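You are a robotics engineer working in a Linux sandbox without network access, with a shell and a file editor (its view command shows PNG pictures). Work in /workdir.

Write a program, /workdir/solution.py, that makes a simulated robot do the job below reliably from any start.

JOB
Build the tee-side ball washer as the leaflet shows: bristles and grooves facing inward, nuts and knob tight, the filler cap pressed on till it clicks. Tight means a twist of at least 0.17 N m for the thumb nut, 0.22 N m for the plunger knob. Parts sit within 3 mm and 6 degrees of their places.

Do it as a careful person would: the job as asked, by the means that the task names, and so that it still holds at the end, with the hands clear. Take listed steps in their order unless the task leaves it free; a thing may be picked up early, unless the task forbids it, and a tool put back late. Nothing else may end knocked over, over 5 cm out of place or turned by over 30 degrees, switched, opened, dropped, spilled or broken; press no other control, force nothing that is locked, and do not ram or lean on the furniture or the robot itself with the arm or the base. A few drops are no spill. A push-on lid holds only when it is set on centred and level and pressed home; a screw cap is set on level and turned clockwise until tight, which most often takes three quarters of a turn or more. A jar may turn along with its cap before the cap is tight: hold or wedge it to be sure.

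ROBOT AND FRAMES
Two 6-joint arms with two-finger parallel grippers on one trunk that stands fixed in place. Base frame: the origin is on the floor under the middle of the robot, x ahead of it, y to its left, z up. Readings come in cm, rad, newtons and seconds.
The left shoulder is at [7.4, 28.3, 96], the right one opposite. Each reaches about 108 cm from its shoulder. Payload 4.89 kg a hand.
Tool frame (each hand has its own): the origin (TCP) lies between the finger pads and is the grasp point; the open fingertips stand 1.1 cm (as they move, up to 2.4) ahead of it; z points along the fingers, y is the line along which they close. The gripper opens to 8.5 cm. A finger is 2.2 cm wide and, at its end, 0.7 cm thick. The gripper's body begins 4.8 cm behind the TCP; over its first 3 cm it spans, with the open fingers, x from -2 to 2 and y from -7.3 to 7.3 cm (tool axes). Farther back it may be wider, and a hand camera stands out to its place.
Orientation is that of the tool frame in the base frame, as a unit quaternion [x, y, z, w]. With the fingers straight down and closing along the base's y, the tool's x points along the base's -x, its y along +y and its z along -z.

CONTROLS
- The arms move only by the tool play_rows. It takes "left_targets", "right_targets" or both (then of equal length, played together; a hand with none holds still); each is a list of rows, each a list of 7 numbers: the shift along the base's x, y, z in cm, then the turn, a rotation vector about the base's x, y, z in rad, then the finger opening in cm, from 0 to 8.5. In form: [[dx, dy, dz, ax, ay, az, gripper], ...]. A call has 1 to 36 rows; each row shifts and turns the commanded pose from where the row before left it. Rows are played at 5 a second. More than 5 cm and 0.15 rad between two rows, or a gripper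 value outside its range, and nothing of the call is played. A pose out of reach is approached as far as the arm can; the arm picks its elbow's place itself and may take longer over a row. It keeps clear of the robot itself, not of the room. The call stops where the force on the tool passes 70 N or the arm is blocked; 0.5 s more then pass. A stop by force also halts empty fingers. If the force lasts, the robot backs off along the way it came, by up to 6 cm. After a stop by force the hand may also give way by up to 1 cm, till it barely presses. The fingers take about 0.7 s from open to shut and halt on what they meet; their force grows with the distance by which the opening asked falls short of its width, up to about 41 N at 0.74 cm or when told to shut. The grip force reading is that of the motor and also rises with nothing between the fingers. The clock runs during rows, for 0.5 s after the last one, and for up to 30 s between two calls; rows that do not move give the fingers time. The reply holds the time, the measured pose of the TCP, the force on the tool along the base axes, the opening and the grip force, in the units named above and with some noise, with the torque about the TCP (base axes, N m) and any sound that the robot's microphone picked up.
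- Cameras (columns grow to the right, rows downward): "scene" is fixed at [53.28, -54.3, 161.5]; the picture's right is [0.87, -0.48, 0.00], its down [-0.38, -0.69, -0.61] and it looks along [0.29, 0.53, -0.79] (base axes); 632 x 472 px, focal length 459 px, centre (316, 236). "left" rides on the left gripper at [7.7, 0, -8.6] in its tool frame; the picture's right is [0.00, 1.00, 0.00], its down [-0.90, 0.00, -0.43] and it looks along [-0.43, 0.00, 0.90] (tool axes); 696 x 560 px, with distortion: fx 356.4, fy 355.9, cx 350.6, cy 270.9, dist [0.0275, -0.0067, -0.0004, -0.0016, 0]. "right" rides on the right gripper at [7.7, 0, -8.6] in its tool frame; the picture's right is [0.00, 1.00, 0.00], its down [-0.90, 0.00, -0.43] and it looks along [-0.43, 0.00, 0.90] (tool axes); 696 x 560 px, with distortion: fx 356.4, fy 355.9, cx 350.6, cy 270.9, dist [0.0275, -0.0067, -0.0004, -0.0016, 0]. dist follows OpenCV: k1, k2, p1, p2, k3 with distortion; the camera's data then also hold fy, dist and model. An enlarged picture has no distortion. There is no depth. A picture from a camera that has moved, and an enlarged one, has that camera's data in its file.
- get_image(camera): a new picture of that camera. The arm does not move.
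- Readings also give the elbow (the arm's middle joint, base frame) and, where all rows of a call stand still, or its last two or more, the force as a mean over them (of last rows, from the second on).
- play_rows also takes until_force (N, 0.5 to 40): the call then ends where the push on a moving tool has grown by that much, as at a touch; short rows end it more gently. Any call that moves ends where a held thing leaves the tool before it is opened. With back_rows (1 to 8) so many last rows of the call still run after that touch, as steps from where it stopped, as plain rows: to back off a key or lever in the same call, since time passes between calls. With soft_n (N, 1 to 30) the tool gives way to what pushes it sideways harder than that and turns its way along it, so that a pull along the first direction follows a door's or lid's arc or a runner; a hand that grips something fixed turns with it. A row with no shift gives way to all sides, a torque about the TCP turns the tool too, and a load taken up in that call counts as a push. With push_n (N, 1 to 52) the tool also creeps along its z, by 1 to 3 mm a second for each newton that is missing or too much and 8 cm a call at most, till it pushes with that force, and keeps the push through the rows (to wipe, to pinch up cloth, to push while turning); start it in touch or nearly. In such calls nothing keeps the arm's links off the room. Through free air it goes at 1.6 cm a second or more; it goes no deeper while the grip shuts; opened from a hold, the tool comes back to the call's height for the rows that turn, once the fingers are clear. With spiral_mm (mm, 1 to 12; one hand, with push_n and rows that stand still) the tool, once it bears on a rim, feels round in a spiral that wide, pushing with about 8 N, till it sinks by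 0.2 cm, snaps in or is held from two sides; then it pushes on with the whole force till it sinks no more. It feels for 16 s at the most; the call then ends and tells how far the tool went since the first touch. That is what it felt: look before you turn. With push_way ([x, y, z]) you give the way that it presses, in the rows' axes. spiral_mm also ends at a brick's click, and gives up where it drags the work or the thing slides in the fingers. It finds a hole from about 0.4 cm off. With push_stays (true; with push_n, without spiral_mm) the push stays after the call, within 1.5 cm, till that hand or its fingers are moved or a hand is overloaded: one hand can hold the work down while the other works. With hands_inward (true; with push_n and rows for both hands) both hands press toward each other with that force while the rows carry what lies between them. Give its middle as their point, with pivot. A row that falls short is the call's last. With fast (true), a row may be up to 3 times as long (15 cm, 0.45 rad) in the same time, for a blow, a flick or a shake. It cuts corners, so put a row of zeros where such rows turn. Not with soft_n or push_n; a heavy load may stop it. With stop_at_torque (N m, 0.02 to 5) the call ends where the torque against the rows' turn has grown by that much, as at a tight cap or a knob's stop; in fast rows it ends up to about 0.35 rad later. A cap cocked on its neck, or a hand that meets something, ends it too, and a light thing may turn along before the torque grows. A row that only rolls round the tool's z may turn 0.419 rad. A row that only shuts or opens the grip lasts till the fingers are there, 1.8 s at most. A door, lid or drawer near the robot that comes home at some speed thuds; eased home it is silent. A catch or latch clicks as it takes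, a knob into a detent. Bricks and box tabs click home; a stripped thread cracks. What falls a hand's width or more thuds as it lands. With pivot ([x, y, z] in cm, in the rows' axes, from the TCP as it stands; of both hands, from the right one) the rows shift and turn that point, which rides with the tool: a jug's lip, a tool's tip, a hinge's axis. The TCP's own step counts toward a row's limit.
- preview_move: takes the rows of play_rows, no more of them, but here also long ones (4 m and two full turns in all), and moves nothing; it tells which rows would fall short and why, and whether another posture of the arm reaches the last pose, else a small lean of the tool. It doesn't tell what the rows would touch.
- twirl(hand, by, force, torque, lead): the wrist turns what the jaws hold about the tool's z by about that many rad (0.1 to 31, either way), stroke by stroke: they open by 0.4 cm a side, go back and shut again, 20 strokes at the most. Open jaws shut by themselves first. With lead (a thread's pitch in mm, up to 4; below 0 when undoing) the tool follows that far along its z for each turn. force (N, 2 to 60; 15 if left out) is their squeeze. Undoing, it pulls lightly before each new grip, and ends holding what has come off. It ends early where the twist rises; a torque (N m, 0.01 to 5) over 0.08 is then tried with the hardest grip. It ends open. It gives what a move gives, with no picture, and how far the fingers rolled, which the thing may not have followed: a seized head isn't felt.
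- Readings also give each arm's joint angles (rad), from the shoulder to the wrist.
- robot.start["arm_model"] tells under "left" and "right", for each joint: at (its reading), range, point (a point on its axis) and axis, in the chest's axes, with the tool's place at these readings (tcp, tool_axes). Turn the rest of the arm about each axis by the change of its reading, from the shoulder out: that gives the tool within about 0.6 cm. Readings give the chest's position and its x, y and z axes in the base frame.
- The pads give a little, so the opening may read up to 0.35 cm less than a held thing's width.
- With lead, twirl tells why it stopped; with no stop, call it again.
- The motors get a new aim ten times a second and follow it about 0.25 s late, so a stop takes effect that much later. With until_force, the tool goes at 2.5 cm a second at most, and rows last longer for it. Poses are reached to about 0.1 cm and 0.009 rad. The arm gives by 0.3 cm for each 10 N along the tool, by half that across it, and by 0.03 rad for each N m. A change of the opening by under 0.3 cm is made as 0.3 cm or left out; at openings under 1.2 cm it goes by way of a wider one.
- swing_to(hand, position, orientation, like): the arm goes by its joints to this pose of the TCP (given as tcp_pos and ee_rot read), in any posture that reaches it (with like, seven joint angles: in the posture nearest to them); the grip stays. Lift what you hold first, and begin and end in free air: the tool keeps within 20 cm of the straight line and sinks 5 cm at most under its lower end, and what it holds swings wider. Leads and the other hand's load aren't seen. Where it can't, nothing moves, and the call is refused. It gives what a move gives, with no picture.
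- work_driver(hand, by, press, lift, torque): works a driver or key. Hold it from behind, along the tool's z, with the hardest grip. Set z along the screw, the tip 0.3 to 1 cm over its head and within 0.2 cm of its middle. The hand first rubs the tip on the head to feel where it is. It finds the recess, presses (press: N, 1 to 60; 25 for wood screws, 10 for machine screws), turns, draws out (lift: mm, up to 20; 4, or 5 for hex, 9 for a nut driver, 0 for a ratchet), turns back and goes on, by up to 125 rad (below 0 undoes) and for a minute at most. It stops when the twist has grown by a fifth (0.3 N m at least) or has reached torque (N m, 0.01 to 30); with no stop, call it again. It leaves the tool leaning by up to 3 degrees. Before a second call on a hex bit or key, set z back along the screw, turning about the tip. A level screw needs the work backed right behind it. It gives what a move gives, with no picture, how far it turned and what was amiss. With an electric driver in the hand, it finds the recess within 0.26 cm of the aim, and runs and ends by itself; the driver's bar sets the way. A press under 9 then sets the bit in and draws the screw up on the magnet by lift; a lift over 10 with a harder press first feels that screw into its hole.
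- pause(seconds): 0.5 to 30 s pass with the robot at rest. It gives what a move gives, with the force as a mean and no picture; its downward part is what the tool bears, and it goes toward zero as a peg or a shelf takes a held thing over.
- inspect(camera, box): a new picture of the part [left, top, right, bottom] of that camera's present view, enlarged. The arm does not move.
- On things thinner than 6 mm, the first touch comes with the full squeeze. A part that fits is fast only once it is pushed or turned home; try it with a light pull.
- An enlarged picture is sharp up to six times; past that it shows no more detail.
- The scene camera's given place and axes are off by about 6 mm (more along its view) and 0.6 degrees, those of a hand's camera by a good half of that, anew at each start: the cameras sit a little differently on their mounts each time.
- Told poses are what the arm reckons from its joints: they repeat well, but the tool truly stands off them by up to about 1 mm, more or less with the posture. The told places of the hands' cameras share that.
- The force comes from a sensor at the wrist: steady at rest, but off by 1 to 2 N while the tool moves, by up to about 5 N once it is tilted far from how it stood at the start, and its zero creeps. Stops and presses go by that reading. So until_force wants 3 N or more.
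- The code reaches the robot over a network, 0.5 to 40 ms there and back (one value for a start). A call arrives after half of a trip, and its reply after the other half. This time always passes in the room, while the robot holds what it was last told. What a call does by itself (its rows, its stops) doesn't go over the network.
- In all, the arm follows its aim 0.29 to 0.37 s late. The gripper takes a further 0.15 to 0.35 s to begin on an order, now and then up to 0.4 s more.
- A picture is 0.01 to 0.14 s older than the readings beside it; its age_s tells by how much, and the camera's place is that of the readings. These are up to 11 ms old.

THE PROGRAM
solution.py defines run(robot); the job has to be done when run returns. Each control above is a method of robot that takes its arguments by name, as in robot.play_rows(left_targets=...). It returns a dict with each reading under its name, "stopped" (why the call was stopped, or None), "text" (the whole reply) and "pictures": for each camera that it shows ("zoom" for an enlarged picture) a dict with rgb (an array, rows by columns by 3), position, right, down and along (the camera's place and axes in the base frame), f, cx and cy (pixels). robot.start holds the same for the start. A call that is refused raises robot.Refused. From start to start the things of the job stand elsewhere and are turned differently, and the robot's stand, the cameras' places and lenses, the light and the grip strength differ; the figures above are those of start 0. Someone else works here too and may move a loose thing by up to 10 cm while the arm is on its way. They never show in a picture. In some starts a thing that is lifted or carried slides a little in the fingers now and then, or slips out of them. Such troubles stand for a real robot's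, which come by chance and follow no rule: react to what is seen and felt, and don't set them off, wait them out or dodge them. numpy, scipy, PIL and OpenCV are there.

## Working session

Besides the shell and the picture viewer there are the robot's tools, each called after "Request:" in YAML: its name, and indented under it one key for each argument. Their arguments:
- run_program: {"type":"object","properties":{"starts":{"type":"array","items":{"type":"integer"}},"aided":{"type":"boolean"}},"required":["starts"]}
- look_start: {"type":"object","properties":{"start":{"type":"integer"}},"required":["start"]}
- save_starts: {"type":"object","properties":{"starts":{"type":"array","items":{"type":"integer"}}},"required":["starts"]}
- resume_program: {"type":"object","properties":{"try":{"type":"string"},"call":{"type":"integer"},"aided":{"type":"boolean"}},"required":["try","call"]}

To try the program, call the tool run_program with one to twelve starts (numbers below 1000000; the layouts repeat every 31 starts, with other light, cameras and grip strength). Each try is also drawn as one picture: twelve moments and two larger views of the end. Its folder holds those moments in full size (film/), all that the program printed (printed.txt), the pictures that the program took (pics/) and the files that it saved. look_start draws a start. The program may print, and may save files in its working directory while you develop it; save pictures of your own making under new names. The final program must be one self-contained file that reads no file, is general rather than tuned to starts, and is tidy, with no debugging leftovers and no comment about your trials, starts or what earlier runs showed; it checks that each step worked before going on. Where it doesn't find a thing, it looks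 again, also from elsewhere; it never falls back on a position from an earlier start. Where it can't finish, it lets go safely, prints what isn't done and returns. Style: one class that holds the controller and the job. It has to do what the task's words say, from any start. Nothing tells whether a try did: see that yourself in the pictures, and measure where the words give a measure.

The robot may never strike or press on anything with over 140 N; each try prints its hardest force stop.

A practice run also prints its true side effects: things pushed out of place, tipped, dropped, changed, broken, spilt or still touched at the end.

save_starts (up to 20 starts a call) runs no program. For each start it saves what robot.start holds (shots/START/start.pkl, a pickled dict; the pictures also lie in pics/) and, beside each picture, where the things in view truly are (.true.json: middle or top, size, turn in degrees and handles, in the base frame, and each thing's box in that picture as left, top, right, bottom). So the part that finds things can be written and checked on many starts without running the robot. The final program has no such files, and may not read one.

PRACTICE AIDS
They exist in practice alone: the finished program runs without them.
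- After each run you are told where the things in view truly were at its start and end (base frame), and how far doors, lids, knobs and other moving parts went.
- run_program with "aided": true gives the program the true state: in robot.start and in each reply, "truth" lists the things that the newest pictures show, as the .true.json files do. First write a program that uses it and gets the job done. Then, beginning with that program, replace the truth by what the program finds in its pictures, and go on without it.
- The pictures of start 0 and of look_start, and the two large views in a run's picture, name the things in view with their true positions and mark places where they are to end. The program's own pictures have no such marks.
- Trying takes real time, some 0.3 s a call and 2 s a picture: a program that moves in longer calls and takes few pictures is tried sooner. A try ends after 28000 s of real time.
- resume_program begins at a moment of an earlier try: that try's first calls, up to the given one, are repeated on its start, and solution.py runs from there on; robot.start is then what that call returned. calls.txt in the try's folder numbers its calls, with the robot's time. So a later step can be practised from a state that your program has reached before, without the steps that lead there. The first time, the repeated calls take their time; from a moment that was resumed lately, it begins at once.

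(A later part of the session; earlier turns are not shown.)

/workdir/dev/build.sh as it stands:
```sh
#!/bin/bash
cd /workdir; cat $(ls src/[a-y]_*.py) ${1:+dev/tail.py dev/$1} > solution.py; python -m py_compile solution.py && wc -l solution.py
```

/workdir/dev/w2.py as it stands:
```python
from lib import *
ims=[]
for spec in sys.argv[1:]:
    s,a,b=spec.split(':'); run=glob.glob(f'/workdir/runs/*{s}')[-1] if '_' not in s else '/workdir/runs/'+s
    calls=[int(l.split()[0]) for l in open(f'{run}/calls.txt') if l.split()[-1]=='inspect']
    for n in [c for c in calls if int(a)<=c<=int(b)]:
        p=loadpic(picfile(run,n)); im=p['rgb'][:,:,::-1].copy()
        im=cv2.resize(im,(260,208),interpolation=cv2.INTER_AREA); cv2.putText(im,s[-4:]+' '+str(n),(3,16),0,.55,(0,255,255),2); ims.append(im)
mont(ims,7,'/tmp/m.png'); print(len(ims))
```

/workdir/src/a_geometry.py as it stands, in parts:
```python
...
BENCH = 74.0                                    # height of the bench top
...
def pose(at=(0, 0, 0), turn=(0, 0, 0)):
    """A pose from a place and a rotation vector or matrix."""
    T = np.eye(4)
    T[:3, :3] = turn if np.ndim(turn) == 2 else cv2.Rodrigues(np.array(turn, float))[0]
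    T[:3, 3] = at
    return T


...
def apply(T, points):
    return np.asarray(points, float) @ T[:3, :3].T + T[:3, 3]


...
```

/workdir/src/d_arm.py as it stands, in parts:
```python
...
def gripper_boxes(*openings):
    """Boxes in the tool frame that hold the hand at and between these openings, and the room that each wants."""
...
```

Request:
run_program:
  starts: [1111,1085,1088,1089,1090,1091,1093,1094,1096,1097,1099,1100]

```text
start 1111: the program ran to its end; ended at 1893 s after 544 calls; force stops 0; side effects: none; picture: runs/044_start1111/film.png
truly, at the start (base frame, cm): washer tub middle [85.7, 10.8, 81.5], turned 3.0 degrees; brush strip middle [84.6, 37.3, 80.4], turned -90.0 degrees; brush strip middle [84.6, 32.3, 80.4], turned -90.0 degrees; brush strip middle [84.6, 27.3, 80.4], turned -90.0 degrees; brush strip middle [84.6, 22.3, 80.4], turned -90.0 degrees; guide rail middle [77.0, 38.4, 80.4], turned -90.0 degrees; guide rail middle [77.0, 33.9, 80.4], turned -90.0 degrees; ball paddle middle [76.9, 24.9, 82.8], turned -90.0 degrees; lid gasket middle [90.3, -5.8, 74.9], turned -25.0 degrees; washer cover middle [69.2, -12.1, 75.6], turned -169.0 degrees; splash bumper middle [64.6, -23.2, 75.2], turned -171.0 degrees; thumb nut middle [72.0, 4.0, 74.5], turned -141.0 degrees; thumb nut middle [60.9, -30.3, 74.5], turned 123.0 degrees; thumb nut middle [86.7, -34.4, 75.5], turned 5.0 degrees; thumb nut middle [97.6, -20.6, 74.5], turned -94.0 degrees; plunger knob middle [101.2, -34.4, 76.0], turned 64.0 degrees
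truly, at the end (base frame, cm): washer tub middle [71.1, 7.4, 81.5], turned -33.0 degrees; brush strip middle [68.7, 6.3, 81.2], turned 147.0 degrees; brush strip middle [71.0, 4.7, 81.2], turned 147.0 degrees; brush strip middle [71.3, 10.1, 81.2], turned -33.0 degrees; brush strip middle [73.6, 8.6, 81.2], turned -33.0 degrees; guide rail middle [68.3, 9.3, 81.2], turned 148.0 degrees; guide rail middle [74.0, 5.5, 81.2], turned -33.0 degrees; ball paddle middle [71.2, 7.4, 83.6], turned -33.0 degrees; lid gasket middle [71.2, 7.4, 86.0], turned -33.0 degrees; washer cover middle [71.2, 7.5, 87.8], turned -33.0 degrees; splash bumper middle [71.3, 7.3, 89.9], turned 44.0 degrees; thumb nut middle [69.8, 13.5, 88.3], turned -145.0 degrees; thumb nut middle [64.1, 7.0, 88.3], turned 139.0 degrees; thumb nut middle [77.2, 8.7, 88.3], turned 23.0 degrees; thumb nut middle [73.6, 0.8, 88.3], turned -24.0 degrees; plunger knob middle [71.2, 7.4, 92.4], turned 84.0 degrees
Trouble: the thumb nut is not where it was
The ball washer is built.

start 1085: the program ran to its end; ended at 2028 s after 609 calls; force stops 0; side effects: none; picture: runs/044_start1085/film.png
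truly, at the start (base frame, cm): washer tub middle [86.9, 20.0, 81.5], turned 177.0 degrees; brush strip middle [73.8, 47.2, 80.4], turned -91.0 degrees; brush strip middle [73.7, 42.2, 80.4], turned -91.0 degrees; brush strip middle [73.6, 37.2, 80.4], turned -91.0 degrees; brush strip middle [73.6, 32.2, 80.4], turned -91.0 degrees; guide rail middle [66.1, 48.3, 80.4], turned -91.0 degrees; guide rail middle [66.1, 43.8, 80.4], turned -91.0 degrees; ball paddle middle [65.9, 34.8, 82.8], turned -91.0 degrees; lid gasket middle [91.7, -8.9, 74.9], turned 9.0 degrees; washer cover middle [66.5, -2.6, 75.6], turned -31.0 degrees; splash bumper middle [87.6, -28.9, 75.4], turned -62.0 degrees; thumb nut middle [82.0, 4.8, 74.5], turned -100.0 degrees; thumb nut middle [96.2, -26.6, 74.5], turned -97.0 degrees; thumb nut middle [62.9, 17.8, 74.5], turned -54.0 degrees; thumb nut middle [71.1, -26.5, 75.5], turned -78.0 degrees; plunger knob middle [76.1, -37.0, 76.0], turned -62.0 degrees
truly, at the end (base frame, cm): washer tub middle [72.1, 4.6, 81.5], turned 164.0 degrees; brush strip middle [74.1, 6.4, 81.2], turned -16.0 degrees; brush strip middle [71.4, 7.2, 81.2], turned -16.0 degrees; brush strip middle [72.8, 2.0, 81.2], turned 164.0 degrees; brush strip middle [70.2, 2.7, 81.2], turned 164.0 degrees; guide rail middle [75.3, 3.6, 81.2], turned -15.0 degrees; guide rail middle [68.9, 5.6, 81.2], turned 164.0 degrees; ball paddle middle [72.1, 4.6, 83.6], turned -15.0 degrees; lid gasket middle [72.2, 4.6, 86.0], turned 164.0 degrees; washer cover middle [72.2, 4.6, 87.8], turned 164.0 degrees; splash bumper middle [72.1, 4.6, 89.9], turned -16.0 degrees; thumb nut middle [75.1, -0.8, 88.3], turned 62.0 degrees; thumb nut middle [67.8, 10.2, 88.3], turned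 168.0 degrees; thumb nut middle [66.7, 1.6, 88.3], turned -114.0 degrees; thumb nut middle [78.7, 7.1, 88.3], turned -68.0 degrees; plunger knob middle [72.1, 4.6, 92.4], turned -43.0 degrees
Trouble: stopped in row 3 (right hand): the held thing left the tool; the commanded pose is now the measured one
Trouble: stopped in row 14 (left hand): the held thing left the tool; the commanded pose is now the measured one
The ball washer is built.

start 1088: the program ran to its end; ended at 1732 s after 533 calls; force stops 0; side effects: none; picture: runs/044_start1088/film.png
truly, at the start (base frame, cm): washer tub middle [73.6, 5.6, 81.5], turned 124.0 degrees; brush strip middle [89.9, 37.0, 80.4], turned -122.0 degrees; brush strip middle [87.3, 32.8, 80.4], turned -122.0 degrees; brush strip middle [84.6, 28.5, 80.4], turned -122.0 degrees; brush strip middle [82.0, 24.3, 80.4], turned -122.0 degrees; guide rail middle [83.9, 41.9, 80.4], turned -122.0 degrees; guide rail middle [81.6, 38.1, 80.4], turned -122.0 degrees; ball paddle middle [76.8, 30.5, 82.8], turned -122.0 degrees; lid gasket middle [94.4, -8.4, 74.9], turned 6.0 degrees; washer cover middle [70.5, -14.4, 75.6], turned -78.0 degrees; splash bumper middle [80.4, -46.2, 74.4], turned -116.0 degrees; thumb nut middle [80.4, -13.8, 74.5], turned -6.0 degrees; thumb nut middle [91.1, -45.8, 74.5], turned -116.0 degrees; thumb nut middle [73.7, -37.3, 75.5], turned -156.0 degrees; thumb nut middle [61.9, -27.9, 74.5], turned 106.0 degrees; plunger knob middle [65.8, -39.8, 76.0], turned 59.0 degrees
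truly, at the end (base frame, cm): washer tub middle [70.5, 5.9, 81.5], turned 122.0 degrees; brush strip middle [73.2, 6.0, 81.2], turned -58.0 degrees; brush strip middle [71.7, 8.2, 81.2], turned -58.0 degrees; brush strip middle [69.3, 3.5, 81.2], turned 122.0 degrees; brush strip middle [67.8, 5.8, 81.2], turned 122.0 degrees; guide rail middle [72.3, 3.0, 81.2], turned -57.0 degrees; guide rail middle [68.7, 8.8, 81.2], turned 124.0 degrees; ball paddle middle [70.5, 5.9, 83.6], turned 123.0 degrees; lid gasket middle [70.3, 5.9, 86.0], turned 123.0 degrees; washer cover middle [70.4, 5.9, 87.8], turned 122.0 degrees; splash bumper middle [70.5, 5.8, 89.9], turned -59.0 degrees; thumb nut middle [69.1, -0.2, 88.3], turned 2.0 degrees; thumb nut middle [70.9, 12.9, 88.3], turned -98.0 degrees; thumb nut middle [77.1, 3.3, 88.3], turned -155.0 degrees; thumb nut middle [64.4, 7.2, 88.3], turned 131.0 degrees; plunger knob middle [70.4, 5.9, 92.4], turned 70.0 degrees
Trouble: the gasket is not where it was
The ball washer is built.

start 1089: the program ran to its end; ended at 1812 s after 532 calls; force stops 0; side effects: none; picture: runs/044_start1089/film.png
truly, at the start (base frame, cm): washer tub middle [85.0, 19.5, 81.5], turned 97.0 degrees; brush strip middle [84.4, 51.1, 80.4], turned -85.0 degrees; brush strip middle [84.9, 46.1, 80.4], turned -85.0 degrees; brush strip middle [85.4, 41.1, 80.4], turned -85.0 degrees; brush strip middle [85.8, 36.2, 80.4], turned -85.0 degrees; guide rail middle [76.7, 51.4, 80.4], turned -85.0 degrees; guide rail middle [77.1, 46.9, 80.4], turned -85.0 degrees; ball paddle middle [78.0, 37.9, 82.8], turned -85.0 degrees; lid gasket middle [92.5, -3.1, 74.9], turned 0.0 degrees; washer cover middle [68.6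, 4.4, 75.6], turned -170.0 degrees; splash bumper middle [79.5, -7.4, 74.4], turned 178.0 degrees; thumb nut middle [71.5, -14.2, 75.5], turned 5.0 degrees; thumb nut middle [78.7, -33.6, 74.5], turned 4.0 degrees; thumb nut middle [71.9, 20.2, 74.5], turned -83.0 degrees; thumb nut middle [63.1, -32.0, 74.5], turned -118.0 degrees; plunger knob middle [88.6, -15.8, 77.0], turned -54.0 degrees
truly, at the end (base frame, cm): washer tub middle [69.1, 7.5, 81.5], turned 98.0 degrees; brush strip middle [71.6, 6.5, 81.2], turned -82.0 degrees; brush strip middle [71.2, 9.1, 81.2], turned -82.0 degrees; brush strip middle [67.1, 5.8, 81.2], turned 98.0 degrees; brush strip middle [66.6, 8.5, 81.2], turned 98.0 degrees; guide rail middle [69.7, 4.2, 81.2], turned -82.0 degrees; guide rail middle [68.7, 10.8, 81.2], turned 98.0 degrees; ball paddle middle [69.2, 7.5, 83.6], turned -80.0 degrees; lid gasket middle [69.1, 7.6, 86.0], turned 98.0 degrees; washer cover middle [69.1, 7.5, 87.8], turned 99.0 degrees; splash bumper middle [69.1, 7.5, 89.9], turned 98.0 degrees; thumb nut middle [74.1, 2.5, 88.3], turned -25.0 degrees; thumb nut middle [72.5, 13.7, 88.3], turned 27.0 degrees; thumb nut middle [64.1, 11.2, 88.3], turned -115.0 degrees; thumb nut middle [65.4, 2.5, 88.3], turned -108.0 degrees; plunger knob middle [69.2, 7.5, 92.4], turned -47.0 degrees
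The ball washer is built.

start 1090: the program ran to its end; ended at 1831 s after 528 calls; force stops 0; side effects: none; picture: runs/044_start1090/film.png
truly, at the start (base frame, cm): washer tub middle [86.6, 8.2, 81.5], turned -23.0 degrees; brush strip middle [95.9, 37.1, 80.4], turned -103.0 degrees; brush strip middle [94.8, 32.3, 80.4], turned -103.0 degrees; brush strip middle [93.6, 27.4, 80.4], turned -103.0 degrees; brush strip middle [92.5, 22.5, 80.4], turned -103.0 degrees; guide rail middle [88.7, 39.9, 80.4], turned -103.0 degrees; guide rail middle [87.6, 35.5, 80.4], turned -103.0 degrees; ball paddle middle [85.6, 26.7, 82.8], turned -103.0 degrees; lid gasket middle [91.9, -8.4, 74.9], turned 5.0 degrees; washer cover middle [73.3, -11.2, 75.6], turned 97.0 degrees; splash bumper middle [68.2, -39.1, 75.2], turned 57.0 degrees; thumb nut middle [62.8, -20.2, 74.5], turned 17.0 degrees; thumb nut middle [74.5, -25.3, 75.5], turned 120.0 degrees; thumb nut middle [96.0, -42.7, 74.5], turned -153.0 degrees; thumb nut middle [89.7, -42.0, 74.5], turned -58.0 degrees; plunger knob middle [80.8, -43.9, 76.0], turned 35.0 degrees
truly, at the end (base frame, cm): washer tub middle [71.6, 3.9, 81.5], turned -29.0 degrees; brush strip middle [69.3, 2.5, 81.2], turned 151.0 degrees; brush strip middle [71.7, 1.2, 81.2], turned 151.0 degrees; brush strip middle [71.6, 6.6, 81.2], turned -29.0 degrees; brush strip middle [73.9, 5.3, 81.2], turned -29.0 degrees; guide rail middle [68.7, 5.5, 81.2], turned 151.0 degrees; guide rail middle [74.6, 2.3, 81.2], turned -30.0 degrees; ball paddle middle [71.6, 3.9, 83.6], turned -28.0 degrees; lid gasket middle [71.6, 3.9, 86.0], turned -29.0 degrees; washer cover middle [71.7, 3.9, 87.8], turned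 -29.0 degrees; splash bumper middle [71.7, 3.9, 89.9], turned -28.0 degrees; thumb nut middle [64.6, 3.0, 88.3], turned 29.0 degrees; thumb nut middle [77.6, 5.6, 88.3], turned 127.0 degrees; thumb nut middle [74.6, -2.5, 88.3], turned -164.0 degrees; thumb nut middle [69.9, 9.9, 88.3], turned -1.0 degrees; plunger knob middle [71.6, 3.9, 92.4], turned 50.0 degrees
Trouble: the gasket is not where it was
The ball washer is built.

start 1091: the program ran to its end; ended at 2121 s after 664 calls; force stops 0; side effects: none; picture: runs/044_start1091/film.png
truly, at the start (base frame, cm): washer tub middle [76.7, -2.2, 81.5], turned -11.0 degrees; brush strip middle [83.0, 28.3, 80.4], turned -92.0 degrees; brush strip middle [82.9, 23.3, 80.4], turned -92.0 degrees; brush strip middle [82.8, 18.3, 80.4], turned -92.0 degrees; brush strip middle [82.7, 13.3, 80.4], turned -92.0 degrees; guide rail middle [75.4, 29.5, 80.4], turned -92.0 degrees; guide rail middle [75.3, 25.0, 80.4], turned -92.0 degrees; ball paddle middle [75.1, 16.0, 82.8], turned -92.0 degrees; lid gasket middle [99.6, -22.7, 74.9], turned -99.0 degrees; washer cover middle [74.3, -24.3, 75.6], turned -41.0 degrees; splash bumper middle [89.0, -54.3, 75.0], turned -11.0 degrees; thumb nut middle [99.0, -49.1, 75.5], turned -94.0 degrees; thumb nut middle [67.4, -39.1, 74.5], turned -138.0 degrees; thumb nut middle [78.4, -48.5, 75.0], turned 110.0 degrees; thumb nut middle [71.6, -53.4, 74.5], turned -163.0 degrees; plunger knob middle [87.8, -24.9, 76.0], turned 57.0 degrees
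truly, at the end (base frame, cm): washer tub middle [75.0, 1.6, 81.5], turned -11.0 degrees; brush strip middle [73.2, -0.4, 81.2], turned 169.0 degrees; brush strip middle [75.9, -0.9, 81.2], turned 169.0 degrees; brush strip middle [74.1, 4.2, 81.2], turned -11.0 degrees; brush strip middle [76.7, 3.7, 81.2], turned -11.0 degrees; guide rail middle [71.6, 2.3, 81.2], turned 169.0 degrees; guide rail middle [78.4, 1.0, 81.2], turned -11.0 degrees; ball paddle middle [74.9, 1.7, 83.6], turned -9.0 degrees; lid gasket middle [74.9, 1.6, 86.0], turned -11.0 degrees; washer cover middle [75.0, 1.8, 87.8], turned -11.0 degrees; splash bumper middle [74.9, 1.7, 89.9], turned -9.0 degrees; thumb nut middle [80.2, 5.1, 88.3], turned -88.0 degrees; thumb nut middle [79.8, -3.5, 88.3], turned -113.0 degrees; thumb nut middle [71.5, 6.8, 88.3], turned 117.0 degrees; thumb nut middle [68.6, -1.4, 88.3], turned -155.0 degrees; plunger knob middle [74.9, 1.7, 92.4], turned 69.0 degrees
Trouble: the gasket does not sit well in the hand
Trouble: the gasket does not sit well in the hand
Trouble: the cover is not where it was
Trouble: stopped in row 11 (right hand): the held thing left the tool; the commanded pose is now the measured one
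The ball washer is built.

start 1093: the program ran to its end; ended at 1868 s after 532 calls; force stops 0; side effects: none; picture: runs/044_start1093/film.png
truly, at the start (base frame, cm): washer tub middle [84.6, -8.2, 81.5], turned 89.0 degrees; brush strip middle [91.0, 24.8, 80.4], turned -83.0 degrees; brush strip middle [91.6, 19.9, 80.4], turned -83.0 degrees; brush strip middle [92.2, 14.9, 80.4], turned -83.0 degrees; brush strip middle [92.7, 9.9, 80.4], turned -83.0 degrees; guide rail middle [83.3, 24.9, 80.4], turned -83.0 degrees; guide rail middle [83.8, 20.5, 80.4], turned -83.0 degrees; ball paddle middle [84.8, 11.5, 82.8], turned -83.0 degrees; lid gasket middle [80.7, -25.3, 74.9], turned -11.0 degrees; washer cover middle [67.1, 0.2, 75.6], turned 2.0 degrees; splash bumper middle [91.2, -47.8, 75.4], turned 113.0 degrees; thumb nut middle [68.4, -11.7, 74.5], turned 111.0 degrees; thumb nut middle [63.4, -9.5, 74.5], turned 127.0 degrees; thumb nut middle [64.5, -54.6, 74.5], turned -52.0 degrees; thumb nut middle [97.4, -39.5, 74.5], turned 156.0 degrees; plunger knob middle [83.1, -41.8, 77.0], turned 64.0 degrees
truly, at the end (base frame, cm): washer tub middle [70.8, -4.6, 81.5], turned 89.0 degrees; brush strip middle [73.1, -6.0, 81.2], turned -91.0 degrees; brush strip middle [73.1, -3.4, 81.2], turned -91.0 degrees; brush strip middle [68.5, -5.9, 81.2], turned 89.0 degrees; brush strip middle [68.5, -3.2, 81.2], turned 89.0 degrees; guide rail middle [70.7, -8.0, 81.2], turned -91.0 degrees; guide rail middle [70.8, -1.2, 81.2], turned 87.0 degrees; ball paddle middle [70.8, -4.6, 83.6], turned -90.0 degrees; lid gasket middle [70.7, -4.6, 86.0], turned 89.0 degrees; washer cover middle [70.8, -4.6, 87.8], turned 88.0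 degrees; splash bumper middle [70.8, -4.5, 89.9], turned -92.0 degrees; thumb nut middle [74.9, -10.4, 88.3], turned 78.0 degrees; thumb nut middle [66.5, -0.1, 88.3], turned 135.0 degrees; thumb nut middle [66.3, -8.9, 88.3], turned -28.0 degrees; thumb nut middle [75.1, 1.0, 88.3], turned -79.0 degrees; plunger knob middle [70.9, -4.6, 92.4], turned 60.0 degrees
The ball washer is built.

start 1094: the program ran to its end; ended at 852 s after 409 calls; force stops 0; side effects: none; picture: runs/044_start1094/film.png
truly, at the start (base frame, cm): washer tub middle [72.2, 19.3, 81.5], turned -87.0 degrees; brush strip middle [77.5, 48.8, 80.4], turned -84.0 degrees; brush strip middle [78.0, 43.9, 80.4], turned -84.0 degrees; brush strip middle [78.5, 38.9, 80.4], turned -84.0 degrees; brush strip middle [79.0, 33.9, 80.4], turned -84.0 degrees; guide rail middle [69.8, 49.1, 80.4], turned -84.0 degrees; guide rail middle [70.2, 44.6, 80.4], turned -84.0 degrees; ball paddle middle [71.1, 35.6, 82.8], turned -84.0 degrees; lid gasket middle [95.5, 20.8, 74.2], turned 96.0 degrees; washer cover middle [70.2, -0.8, 75.6], turned -92.0 degrees; splash bumper middle [88.2, -33.0, 74.4], turned -153.0 degrees; thumb nut middle [79.4, -10.1, 74.5], turned 155.0 degrees; thumb nut middle [64.0, -34.0, 74.5], turned 132.0 degrees; thumb nut middle [66.0, -17.3, 75.5], turned 127.0 degrees; thumb nut middle [61.3, -9.4, 74.5], turned 131.0 degrees; plunger knob middle [71.8, -34.9, 76.0], turned -150.0 degrees
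truly, at the end (base frame, cm): washer tub middle [68.5, 8.7, 81.5], turned -58.0 degrees; brush strip middle [65.8, 8.6, 81.2], turned 122.0 degrees; brush strip middle [67.3, 6.4, 81.2], turned 122.0 degrees; brush strip middle [69.7, 11.1, 81.2], turned -58.0 degrees; brush strip middle [71.3, 8.8, 81.2], turned -57.0 degrees; guide rail middle [66.7, 11.6, 81.2], turned 122.0 degrees; guide rail middle [70.4, 5.9, 81.2], turned -58.0 degrees; ball paddle middle [68.5, 8.7, 83.6], turned -58.0 degrees; lid gasket middle [94.7, 24.3, 74.2], turned 98.0 degrees; washer cover middle [88.0, 64.0, 75.6], turned -62.0 degrees; splash bumper middle [88.2, -33.0, 74.4], turned -153.0 degrees; thumb nut middle [79.4, -10.1, 74.5], turned 155.0 degrees; thumb nut middle [64.0, -34.0, 74.5], turned 132.0 degrees; thumb nut middle [66.0, -17.3, 75.5], turned 127.0 degrees; thumb nut middle [61.3, -9.4, 74.5], turned 131.0 degrees; plunger knob middle [71.8, -34.9, 76.0], turned -150.0 degrees
Trouble: the tub did not slide freely
Trouble: the fingers have no good hold of the gasket
Trouble: the fingers have no good hold of the gasket
Trouble: the fingers have no good hold of the gasket
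Trouble: the fingers have no good hold of the gasket
Trouble: the fingers have no good hold of the gasket
Trouble: the fingers have no good hold of the gasket
Trouble: the fingers have no good hold of the gasket
Trouble: the fingers have no good hold of the gasket
Giving up: the fingers have no good hold of the gasket. Not done: gasket, cover, thumb nut, thumb nut, thumb nut, thumb nut, filler cap, bumper, knob.

start 1096: the program ran to its end; ended at 1955 s after 594 calls; force stops 0; side effects: none; picture: runs/044_start1096/film.png
truly, at the start (base frame, cm): washer tub middle [83.0, 11.0, 81.5], turned -117.0 degrees; brush strip middle [83.4, 42.2, 80.4], turned -97.0 degrees; brush strip middle [82.8, 37.3, 80.4], turned -97.0 degrees; brush strip middle [82.2, 32.3, 80.4], turned -97.0 degrees; brush strip middle [81.6, 27.3, 80.4], turned -97.0 degrees; guide rail middle [75.9, 44.2, 80.4], turned -97.0 degrees; guide rail middle [75.4, 39.7, 80.4], turned -97.0 degrees; ball paddle middle [74.3, 30.8, 82.8], turned -97.0 degrees; lid gasket middle [66.9, -26.5, 75.2], turned -178.0 degrees; washer cover middle [74.1, -9.5, 75.6], turned -102.0 degrees; splash bumper middle [101.0, -40.0, 74.4], turned -139.0 degrees; thumb nut middle [100.7, -32.7, 74.5], turned -169.0 degrees; thumb nut middle [76.0, -41.3, 74.5], turned -137.0 degrees; thumb nut middle [78.7, -35.9, 74.5], turned -61.0 degrees; thumb nut middle [89.5, -28.9, 75.5], turned -83.0 degrees; plunger knob middle [89.9, -21.2, 77.0], turned 96.0 degrees
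truly, at the end (base frame, cm): washer tub middle [72.4, 4.2, 81.5], turned -114.0 degrees; brush strip middle [69.8, 3.9, 81.2], turned 66.0 degrees; brush strip middle [75.1, 4.5, 81.2], turned -114.0 degrees; brush strip middle [74.0, 2.0, 81.2], turned -114.0 degrees; guide rail middle [73.9, 7.3, 81.2], turned 66.0 degrees; ball paddle middle [72.4, 4.2, 83.6], turned 67.0 degrees; lid gasket middle [72.5, 4.1, 86.0], turned -114.0 degrees; washer cover middle [72.5, 4.2, 87.8], turned -114.0 degrees; splash bumper middle [72.4, 4.1, 89.9], turned -116.0 degrees; thumb nut middle [66.3, 0.7, 88.3], turned -156.0 degrees; thumb nut middle [70.9, 11.1, 88.3], turned -157.0 degrees; thumb nut middle [78.2, 6.5, 88.3], turned 25.0 degrees; thumb nut middle [74.7, -1.6, 88.3], turned -88.0 degrees; plunger knob middle [72.4, 4.2, 92.4], turned 97.0 degrees; filler cap middle [69.3, 5.6, 88.5], turned 113.0 degrees
Trouble: stopped in row 16 (right hand): the held thing left the tool; the commanded pose is now the measured one
The ball washer is built.

start 1097: the program ran to its end; ended at 1992 s after 642 calls; force stops 0; side effects: none; picture: runs/044_start1097/film.png
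truly, at the start (base frame, cm): washer tub middle [74.4, 4.7, 81.5], turned -71.0 degrees; brush strip middle [78.1, 41.7, 80.4], turned -91.0 degrees; brush strip middle [78.0, 36.7, 80.4], turned -91.0 degrees; brush strip middle [77.9, 31.7, 80.4], turned -91.0 degrees; brush strip middle [77.8, 26.7, 80.4], turned -91.0 degrees; guide rail middle [70.5, 42.8, 80.4], turned -91.0 degrees; guide rail middle [70.4, 38.3, 80.4], turned -91.0 degrees; ball paddle middle [70.2, 29.3, 82.8], turned -91.0 degrees; lid gasket middle [93.7, -12.8, 75.2], turned -124.0 degrees; washer cover middle [66.6, -13.7, 75.6], turned -86.0 degrees; splash bumper middle [82.4, -44.4, 74.4], turned 14.0 degrees; thumb nut middle [89.3, -29.8, 75.5], turned -123.0 degrees; thumb nut middle [92.7, -24.7, 74.8], turned 129.0 degrees; thumb nut middle [72.4, -37.2, 75.5], turned 175.0 degrees; thumb nut middle [62.4, -30.8, 74.5], turned 110.0 degrees; plunger knob middle [94.2, -42.5, 76.0], turned -31.0 degrees
truly, at the end (base frame, cm): washer tub middle [68.3, 5.9, 81.5], turned -71.0 degrees; brush strip middle [65.7, 6.3, 81.2], turned 109.0 degrees; brush strip middle [66.6, 3.9, 81.2], turned 109.0 degrees; brush strip middle [70.0, 7.9, 81.2], turned -71.0 degrees; brush strip middle [70.9, 5.4, 81.2], turned -71.0 degrees; guide rail middle [67.1, 9.2, 81.2], turned 109.0 degrees; guide rail middle [69.4, 2.7, 81.2], turned -71.0 degrees; ball paddle middle [68.3, 6.0, 83.6], turned -69.0 degrees; lid gasket middle [68.3, 5.8, 86.0], turned -71.0 degrees; washer cover middle [68.3, 6.0, 87.8], turned -71.0 degrees; splash bumper middle [68.2, 6.0, 89.9], turned -72.0 degrees; thumb nut middle [62.5, 9.9, 88.3], turned -93.0 degrees; thumb nut middle [66.2, -0.9, 88.3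], turned 117.0 degrees; thumb nut middle [73.9, 3.2, 88.3], turned 170.0 degrees; thumb nut middle [71.0, 11.5, 88.3], turned 126.0 degrees; plunger knob middle [68.2, 6.0, 92.4], turned -14.0 degrees
Trouble: the brush strip has left the hand
Trouble: stopped in row 4 (right hand): the held thing left the tool; the commanded pose is now the measured one
Trouble: stopped in row 4 (right hand): the held thing left the tool; the commanded pose is now the measured one
The ball washer is built.

start 1099: the program ran to its end; ended at 1930 s after 568 calls; force stops 0; side effects: none; picture: runs/044_start1099/film.png
truly, at the start (base frame, cm): washer tub middle [81.3, -1.5, 81.5], turned -92.0 degrees; brush strip middle [76.7, 28.7, 80.4], turned -74.0 degrees; brush strip middle [78.1, 23.9, 80.4], turned -74.0 degrees; brush strip middle [79.5, 19.1, 80.4], turned -74.0 degrees; brush strip middle [80.8, 14.3, 80.4], turned -74.0 degrees; guide rail middle [69.1, 27.6, 80.4], turned -74.0 degrees; guide rail middle [70.3, 23.2, 80.4], turned -74.0 degrees; ball paddle middle [72.8, 14.6, 82.8], turned -74.0 degrees; lid gasket middle [96.3, 2.3, 74.2], turned 98.0 degrees; washer cover middle [65.7, -11.8, 75.6], turned 6.0 degrees; splash bumper middle [83.9, -49.9, 74.9], turned 165.0 degrees; thumb nut middle [77.6, -28.4, 74.5], turned 41.0 degrees; thumb nut middle [83.7, -36.0, 75.5], turned -54.0 degrees; thumb nut middle [105.0, -28.1, 74.5], turned 115.0 degrees; thumb nut middle [66.6, -23.5, 74.5], turned 118.0 degrees; plunger knob middle [63.2, -45.7, 76.0], turned -105.0 degrees
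truly, at the end (base frame, cm): washer tub middle [70.9, -4.1, 81.5], turned -91.0 degrees; brush strip middle [68.5, -5.4, 81.2], turned 89.0 degrees; brush strip middle [73.2, -2.9, 81.2], turned -91.0 degrees; brush strip middle [73.2, -5.5, 81.2], turned -91.0 degrees; guide rail middle [71.0, -0.7, 81.2], turned 89.0 degrees; guide rail middle [70.8, -7.5, 81.2], turned -91.0 degrees; ball paddle middle [70.9, -4.1, 83.6], turned -90.0 degrees; lid gasket middle [70.9, -4.2, 86.0], turned -91.0 degrees; washer cover middle [70.9, -4.0, 87.8], turned -91.0 degrees; splash bumper middle [70.9, -4.1, 89.9], turned -93.0 degrees; thumb nut middle [66.8, 1.7, 88.3], turned 50.0 degrees; thumb nut middle [75.2, -8.6, 88.3], turned -57.0 degrees; thumb nut middle [66.6, -9.7, 88.3], turned 107.0 degrees; thumb nut middle [75.4, 0.2, 88.3], turned 119.0 degrees; plunger knob middle [70.9, -4.1, 92.4], turned -119.0 degrees; filler cap middle [67.4, -4.0, 88.5], turned -163.0 degrees
Trouble: stopped in row 8 (left hand): the held thing left the tool; the commanded pose is now the measured one
The ball washer is built.

start 1100: the program ran to its end; ended at 1858 s after 564 calls; force stops 0; side effects: none; picture: runs/044_start1100/film.png
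truly, at the start (base frame, cm): washer tub middle [79.3, 18.4, 81.5], turned -100.0 degrees; brush strip middle [83.8, 53.6, 80.4], turned -69.0 degrees; brush strip middle [85.6, 48.9, 80.4], turned -69.0 degrees; brush strip middle [87.4, 44.2, 80.4], turned -69.0 degrees; brush strip middle [89.1, 39.6, 80.4], turned -69.0 degrees; guide rail middle [76.3, 51.8, 80.4], turned -69.0 degrees; guide rail middle [77.9, 47.6, 80.4], turned -69.0 degrees; ball paddle middle [81.1, 39.2, 82.8], turned -69.0 degrees; lid gasket middle [95.7, 17.2, 74.2], turned -98.0 degrees; washer cover middle [68.4, 0.3, 75.6], turned 152.0 degrees; splash bumper middle [97.8, -31.6, 74.4], turned -171.0 degrees; thumb nut middle [101.8, -12.2, 74.5], turned 147.0 degrees; thumb nut middle [72.4, -29.3, 74.8], turned 150.0 degrees; thumb nut middle [62.9, -12.6, 74.5], turned 125.0 degrees; thumb nut middle [80.6, -33.4, 74.5], turned -5.0 degrees; plunger knob middle [87.8, 5.4, 76.0], turned 96.0 degrees
truly, at the end (base frame, cm): washer tub middle [69.0, 7.9, 81.5], turned -77.0 degrees; brush strip middle [66.5, 8.8, 81.2], turned 103.0 degrees; brush strip middle [67.0, 6.2, 81.2], turned 104.0 degrees; brush strip middle [71.0, 9.7, 81.2], turned -77.0 degrees; brush strip middle [71.6, 7.2, 81.2], turned -77.0 degrees; guide rail middle [68.3, 11.2, 81.2], turned 103.0 degrees; guide rail middle [69.8, 4.6, 81.2], turned -78.0 degrees; ball paddle middle [69.1, 7.8, 83.6], turned -76.0 degrees; lid gasket middle [69.0, 8.0, 86.0], turned -77.0 degrees; washer cover middle [69.0, 7.9, 87.8], turned -77.0 degrees; splash bumper middle [69.0, 7.8, 89.9], turned 103.0 degrees; thumb nut middle [66.2, 1.4, 88.3], turned 125.0 degrees; thumb nut middle [72.3, 13.2, 88.3], turned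 103.0 degrees; thumb nut middle [63.7, 12.6, 88.3], turned 126.0 degrees; thumb nut middle [74.3, 4.6, 88.3], turned 13.0 degrees; plunger knob middle [69.1, 7.8, 92.4], turned 64.0 degrees
The ball washer is built.
```

```bash
cd /workdir/dev; python w2.py 044_start1111:490:544 044_start1094:215:275 044_start1094:395:409; sed -n '495,546p' ../runs/044_start1111/calls.txt | awk '{printf "%s:%s:%s ", $1,$2,substr($4,1,4)}'
```

```text
38
495:1644.5:play 496:1645.6:play 497:1647.6:play 498:1648.9:play 499:1648.9:insp 500:1653.4:play 501:1653.4:insp 502:1658.7:play 503:1660.0:play 504:1661.5:play 505:1663.2:play 506:1663.2:insp 507:1666.8:play 508:1666.9:insp 509:1670.5:play 510:1670.6:insp 511:1673.3:play 512:1674.4:play 513:1675.8:play 514:1677.1:play 515:1677.1:insp 516:1681.4:play 517:1681.4:insp 518:1682.1:insp 519:1683.5:play 520:1685.5:play 521:1686.4:play 522:1687.5:play 523:1690.8:play 524:1692.2:play 525:1693.5:play 526:1695.0:play 527:1696.4:play 528:1696.5:insp 529:1699.5:play 530:1756.8:twir 531:1758.6:play 532:1758.7:insp 533:1760.9:play 534:1828.1:twir 535:1829.9:play 536:1829.9:insp 537:1832.1:play 538:1883.9:twir 539:1885.7:play 540:1885.7:insp 541:1886.7:play 542:1888.1:play 543:1889.0:play 544:1893.0:play 
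```

View /tmp/m.png

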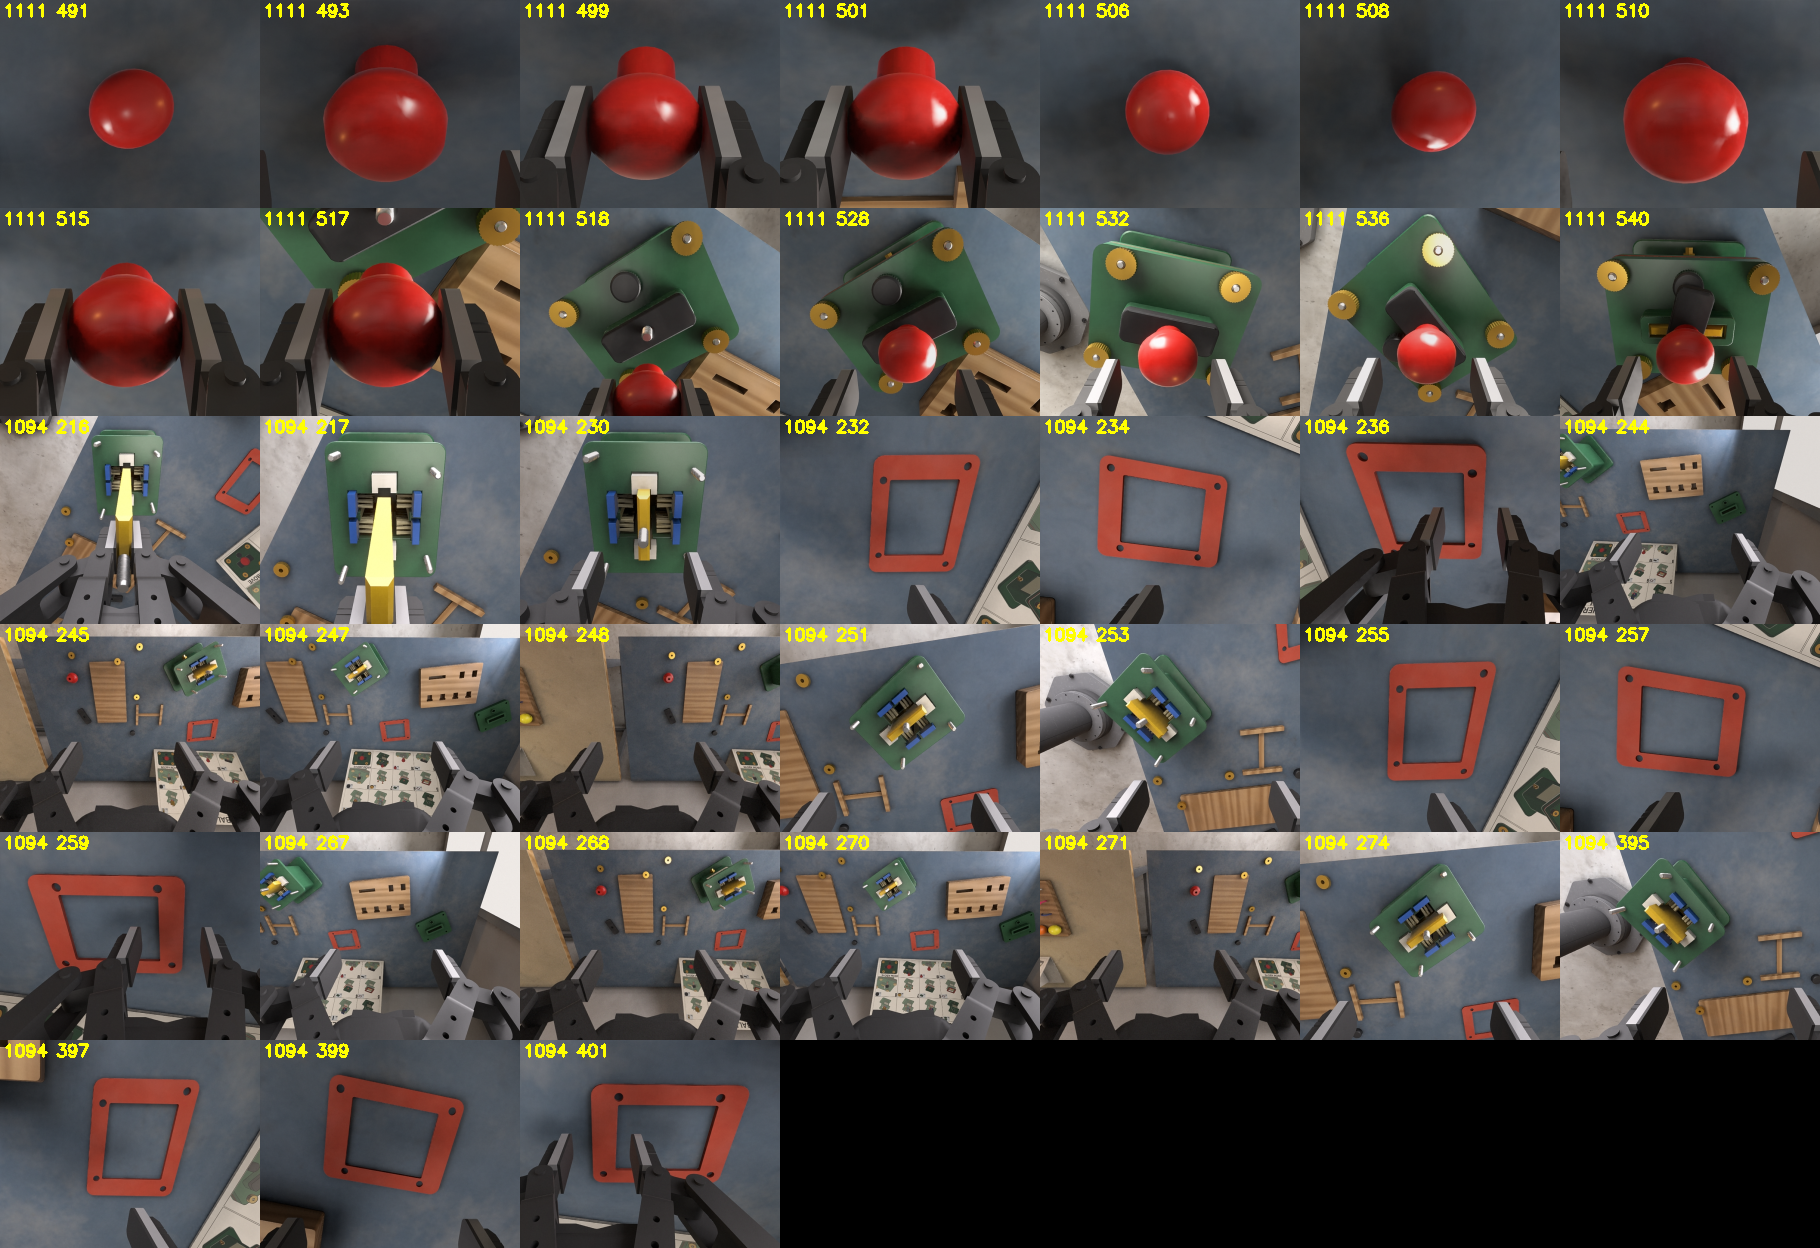

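```bash
cd /workdir; sed -n '234,243p;258,266p' runs/044_start1094/calls.txt | awk '{printf "%s:%s:%s ", $1,$2,substr($4,1,4)}'; cat > dev/y3.py <<'EOF'
def run(robot):
    r=robot.start
    def show(t):
        print(t,r['left_tcp_pos'],r['left_force'],'op',r['left_opening'],r['left_grip_force'],str(r['stopped'])[:60])
    T=pose(r['left_tcp_pos'],Rotation.from_quat(r['left_ee_rot']).as_matrix()); print(T.round(2), r['right_tcp_pos'])
    for op in (3.79,1.79): print('lowest',op,apply(T,gripper_boxes(op).corners)[...,2].min()-BENCH)
    show('start')
    for op in (2.2,1.8,1.5,1.2,0):
        r=robot.play_rows(left_targets=[[0,0,0,0,0,0,op]]); show(op)
    r=robot.play_rows(left_targets=[[0,0,0.6,0,0,0,0]]); r=robot.play_rows(left_targets=[[0,0,0,0,0,0,3.79]]); r=robot.play_rows(left_targets=[[0,0,-0.6,0,0,0,3.79]]); show('again')
    for k in range(9):
        r=robot.play_rows(left_targets=[[0,0,-0.06,0,0,0,3.79]]+[[0,0,0,0,0,0,3.79]]*2); show('down')
        if r['left_force'][2]>8: break
    robot.inspect(camera='left',box=[200,200,500,440])
    r=robot.play_rows(left_targets=[[0,0,0,0,0,0,0]]); show('shut')
    robot.inspect(camera='left',box=[200,200,500,440])
    r=robot.play_rows(left_targets=[[0,0,0.5,0,0,0,0]]*4); show('lift')
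    robot.inspect(camera='left',box=[200,200,500,440])
EOF
dev/build.sh y3.py
```

```text
234:494.4:insp 235:507.8:play 236:507.9:insp 237:510.5:play 238:512.0:play 239:513.4:play 240:514.6:play 241:515.4:play 242:516.2:play 243:520.0:play 258:553.8:play 259:553.9:insp 260:556.5:play 261:557.9:play 262:559.4:play 263:560.6:play 264:561.4:play 265:562.2:play 266:565.8:play 2260 solution.py
```

Request:
resume_program:
  try: "044_start1094"
  call: 237

```text
start 1094: the program ran to its end; ended at 535 s after 22 calls; force stops 0; side effects: tw gasket is still touched; picture: runs/045_start1094/film.png
truly, at the start (base frame, cm): washer tub middle [72.2, 19.3, 81.5], turned -87.0 degrees; brush strip middle [77.5, 48.8, 80.4], turned -84.0 degrees; brush strip middle [78.0, 43.9, 80.4], turned -84.0 degrees; brush strip middle [78.5, 38.9, 80.4], turned -84.0 degrees; brush strip middle [79.0, 33.9, 80.4], turned -84.0 degrees; guide rail middle [69.8, 49.1, 80.4], turned -84.0 degrees; guide rail middle [70.2, 44.6, 80.4], turned -84.0 degrees; ball paddle middle [71.1, 35.6, 82.8], turned -84.0 degrees; lid gasket middle [95.5, 20.8, 74.2], turned 96.0 degrees; washer cover middle [70.2, -0.8, 75.6], turned -92.0 degrees; splash bumper middle [88.2, -33.0, 74.4], turned -153.0 degrees; thumb nut middle [79.4, -10.1, 74.5], turned 155.0 degrees; thumb nut middle [64.0, -34.0, 74.5], turned 132.0 degrees; thumb nut middle [66.0, -17.3, 75.5], turned 127.0 degrees; thumb nut middle [61.3, -9.4, 74.5], turned 131.0 degrees; plunger knob middle [71.8, -34.9, 76.0], turned -150.0 degrees
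truly, at the end (base frame, cm): washer tub middle [68.5, 8.7, 81.5], turned -58.0 degrees; brush strip middle [65.8, 8.6, 81.2], turned 122.0 degrees; brush strip middle [67.3, 6.4, 81.2], turned 122.0 degrees; brush strip middle [69.7, 11.1, 81.2], turned -58.0 degrees; brush strip middle [71.3, 8.8, 81.2], turned -57.0 degrees; guide rail middle [66.7, 11.6, 81.2], turned 122.0 degrees; guide rail middle [70.4, 5.9, 81.2], turned -58.0 degrees; ball paddle middle [68.5, 8.7, 83.6], turned -58.0 degrees; lid gasket middle [95.5, 20.9, 76.1], turned 96.0 degrees; washer cover middle [88.0, 64.0, 75.6], turned -62.0 degrees; splash bumper middle [88.2, -33.0, 74.4], turned -153.0 degrees; thumb nut middle [79.4, -10.1, 74.5], turned 155.0 degrees; thumb nut middle [64.0, -34.0, 74.5], turned 132.0 degrees; thumb nut middle [66.0, -17.3, 75.5], turned 127.0 degrees; thumb nut middle [61.3, -9.4, 74.5], turned 131.0 degrees; plunger knob middle [71.8, -34.9, 76.0], turned -150.0 degrees
[[ 0.12 -0.99 -0.   91.23]
 [-0.99 -0.12  0.12 17.74]
 [-0.12 -0.01 -0.99 76.81]
 [ 0.    0.    0.    1.  ]] [46.03, -46.95, 108.03]
lowest 3.79 0.3658055221450667
lowest 1.79 0.2319438273839438
start [91.23, 17.74, 76.81] [0.3, 0.3, 0.4] op 3.77 0.2 None
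2.2 [91.23, 17.74, 76.81] [0.2, 0.5, 0.6] op 2.15 0.1 None
1.8 [91.23, 17.74, 76.82] [-0.1, 0.6, 0.3] op 1.77 0.1 None
1.5 [91.23, 17.73, 76.82] [0.2, 0.4, 0.6] op 1.45 0.0 None
1.2 [91.23, 17.73, 76.82] [0.1, 0.4, 0.5] op 1.16 0.1 None
0 [91.23, 17.73, 76.82] [0.2, 0.5, 0.3] op 0.0 17.9 None
again [91.22, 17.73, 76.84] [0.0, 0.4, 0.3] op 3.8 0.1 None
down [91.2, 17.73, 76.74] [-0.3, 0.5, 0.6] op 3.8 0.0 None
down [91.2, 17.73, 76.74] [-0.1, 0.2, 0.7] op 3.8 0.0 None
down [91.21, 17.74, 76.68] [0.1, 0.3, 0.5] op 3.8 0.1 None
down [91.21, 17.74, 76.52] [0.3, 0.1, 0.2] op 3.8 0.0 None
down [91.21, 17.74, 76.52] [-0.1, 0.4, 0.1] op 3.8 0.1 None
down [91.2, 17.73, 76.43] [-0.1, 0.1, 0.3] op 3.8 0.0 None
down [91.2, 17.73, 76.44] [-0.1, -0.1, 0.3] op 3.8 0.1 None
down [91.21, 17.74, 76.36] [-0.5, 0.3, 0.2] op 3.8 0.0 None
down [91.21, 17.74, 76.31] [0.0, -0.1, 1.4] op 3.8 0.0 None
shut [91.18, 17.71, 76.43] [-2.2, -0.3, 2.8] op 1.8 21.2 None
lift [91.19, 17.77, 78.26] [0.1, 0.2, -1.1] op 1.8 22.0 None
```

```bash
cd /workdir; grep -n "^def settled" -A16 src/*.py | cut -d- -f3-; grep -n "^def recognise" -A52 src/*.py | cut -d- -f3-; grep -h "located gasket" runs/03[23]*/log.txt runs/02[68]*/log.txt | sed 's/.*TRUE-EST//' | awk '{gsub(/[\[\]]/," "); printf "%s/%s/%s ", $3,$7,$10}'
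```

```text
src/c_find.py:306:def settled(kind, T):
    """A measured pose, made exact where the thing lies flat on the bench or on the board."""
    shape = MODELS[kind]
    up = max((*T[:3, :3].T, *-T[:3, :3].T), key=lambda axis: axis[2])
    flat = turned(T, swing(up, Z), apply(T, shape.middle))
    height = apply(flat, shape.corners)[:, 2].min() - BENCH
    if np.radians(angle(up, Z)) * shape.radius < 0.16 and abs(height - round(height)) < 0.22 and height < 1.5:
        return shifted(flat, Z * (round(height) - height))
    return T


def apart(kind, A, B):
    """The angle between two attitudes of a thing, not counting turns that leave its outline alike."""
    part = PARTS[kind]
    twins = [B[:3, :3] @ pose(turn=twin)[:3, :3] for twin in (*part.twins, *part.alike)]
    if part.round:
        return min(angle(A[:3, 2], R[:, 2]) for R in twins)
src/c_find.py:232:def recognise(views, kind, guess, slack, others, sorts, hints=()):
    """The pose of a loose thing near a guess, from two or more views; None if it isn't there."""
    part, shape = PARTS[kind], MODELS[kind]
    near, anywhere, results = apply(guess, shape.middle), 'tumbled' in sorts, []
    body = np.concatenate([solid.corners for solid in coloured(kind)])

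    def refine(T, overlap, tilt, reaches):
        result = fit(views, kind, T, (0.5, 0.5, 0.5, tilt, tilt, max(tilt, 0.15)), reaches + FINE, others)
        sunk = max(0.0, BENCH - 0.08 - apply(result.pose, shape.corners)[:, 2].min())
        result.merit = result.evidence - sunk + 0.3 * overlap + 0.05 * (tilt < 0.01) - 9 * (result.count < 15)
        result.overlap = overlap
        results.append(result)
        return result.pose

    for sort in sorts:
        groups, chosen = [], []
        for rotations in attitudes(kind, sort):
            lift = [apply(resting(kind, R, near), shape.middle)[2] for R in rotations[::3]]
            heights = (near[2] + np.linspace(-slack, slack, 13) if anywhere
                       else np.arange(min(lift), max(lift) + 1.3, 0.25))
            groups.append(silhouette_search(views, kind, near, slack, rotations, heights,
                                            same_colour(kind, others) if anywhere else others))
        usual = groups[0][:1] if sort == 'flat' and len(sorts) > 1 else []
        for found, most in ((sorted(sum(groups, []), key=lambda item: -item[0]), 2 * len(sorts) - 1), (usual, np.inf)):
            for overlap, T in found:
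                if overlap > 0.25 and len(chosen) < most and all(apart(kind, T, U) > 12 for _, U in chosen):
                    chosen.append((overlap, T))
        for overlap, T in chosen:
            for twin in part.twins:
                start = T @ turned(np.eye(4), twin, (body.min(0) + body.max(0)) / 2)
                refine(start, overlap, 0.15, (0.35,))
                if sort == 'tumbled':
                    refine(start, overlap, 0.3, (0.9, 0.7, 0.5, 0.35))
                elif len(sorts) > 1 and sort == 'flat':
                    refine(refine(start, overlap, 1e-4, (0.7, 0.5, 0.35)), overlap, 0.15, ())
        for T in hints if sort == 'flat' else ():
            refine(T, chosen[0][0] if chosen else 0.3, 0.005, (0.35,))
        best = max(results, key=lambda result: result.merit, default=None)
        if best and best.found > 0.85 and best.overlap > 0.55 and not anywhere:
            break
    return best if best and best.found > 0.6 and best.count >= 15 else None


def colour_share(view, kind, T, others):
    """How much of what should show of a thing has its colour."""
    points = apply(T, np.concatenate([skin(solid, 0.2) for solid in coloured(kind)]))
    bodies = [(MODELS[kind].solids, T, -0.04)] + view.hidden + [(MODELS[o.kind].solids, o.pose, 0.03) for o in others]
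    points = points[in_picture(view, project(view, points))][:30000]
    pixels = project(view, points[~screened(points, camera_of(view)[:3, 3], bodies)])
    return float(sample(colours_of(view)[PARTS[kind].colour], pixels[None]).mean()) if len(pixels) else 0.0


def glimpses(views, kind, at, area, others):
located// located// located// located// located// located// located// located// located// located// located// located// located// located// located// located// located// located// located// located// located// located// located// located// located// located// located// -0.07/6/6.3) -0./0/0.0) 0.07/7/6.5) -0.03/0/0.3) -0./0/0.0) -0./0/0.0) -0./0/0.0) -0./0/0.0) -0.12/6/6.1) 0./7/6.9) -0.07/6/5.6) 0.2/0/0.0) -0./0/0.0) 0.03/8/7.6) -0.04/0/0.2) -0.05/0/0.3) 0.2/0/0.0) -0.1/5/5.3) -0./0/0.0) -0.14/7/7.5) -0.07/8/8.2) 0.02/7/7.2) -0.07/6/5.9) -0.04/0/0.0) -0./0/0.0) 
```

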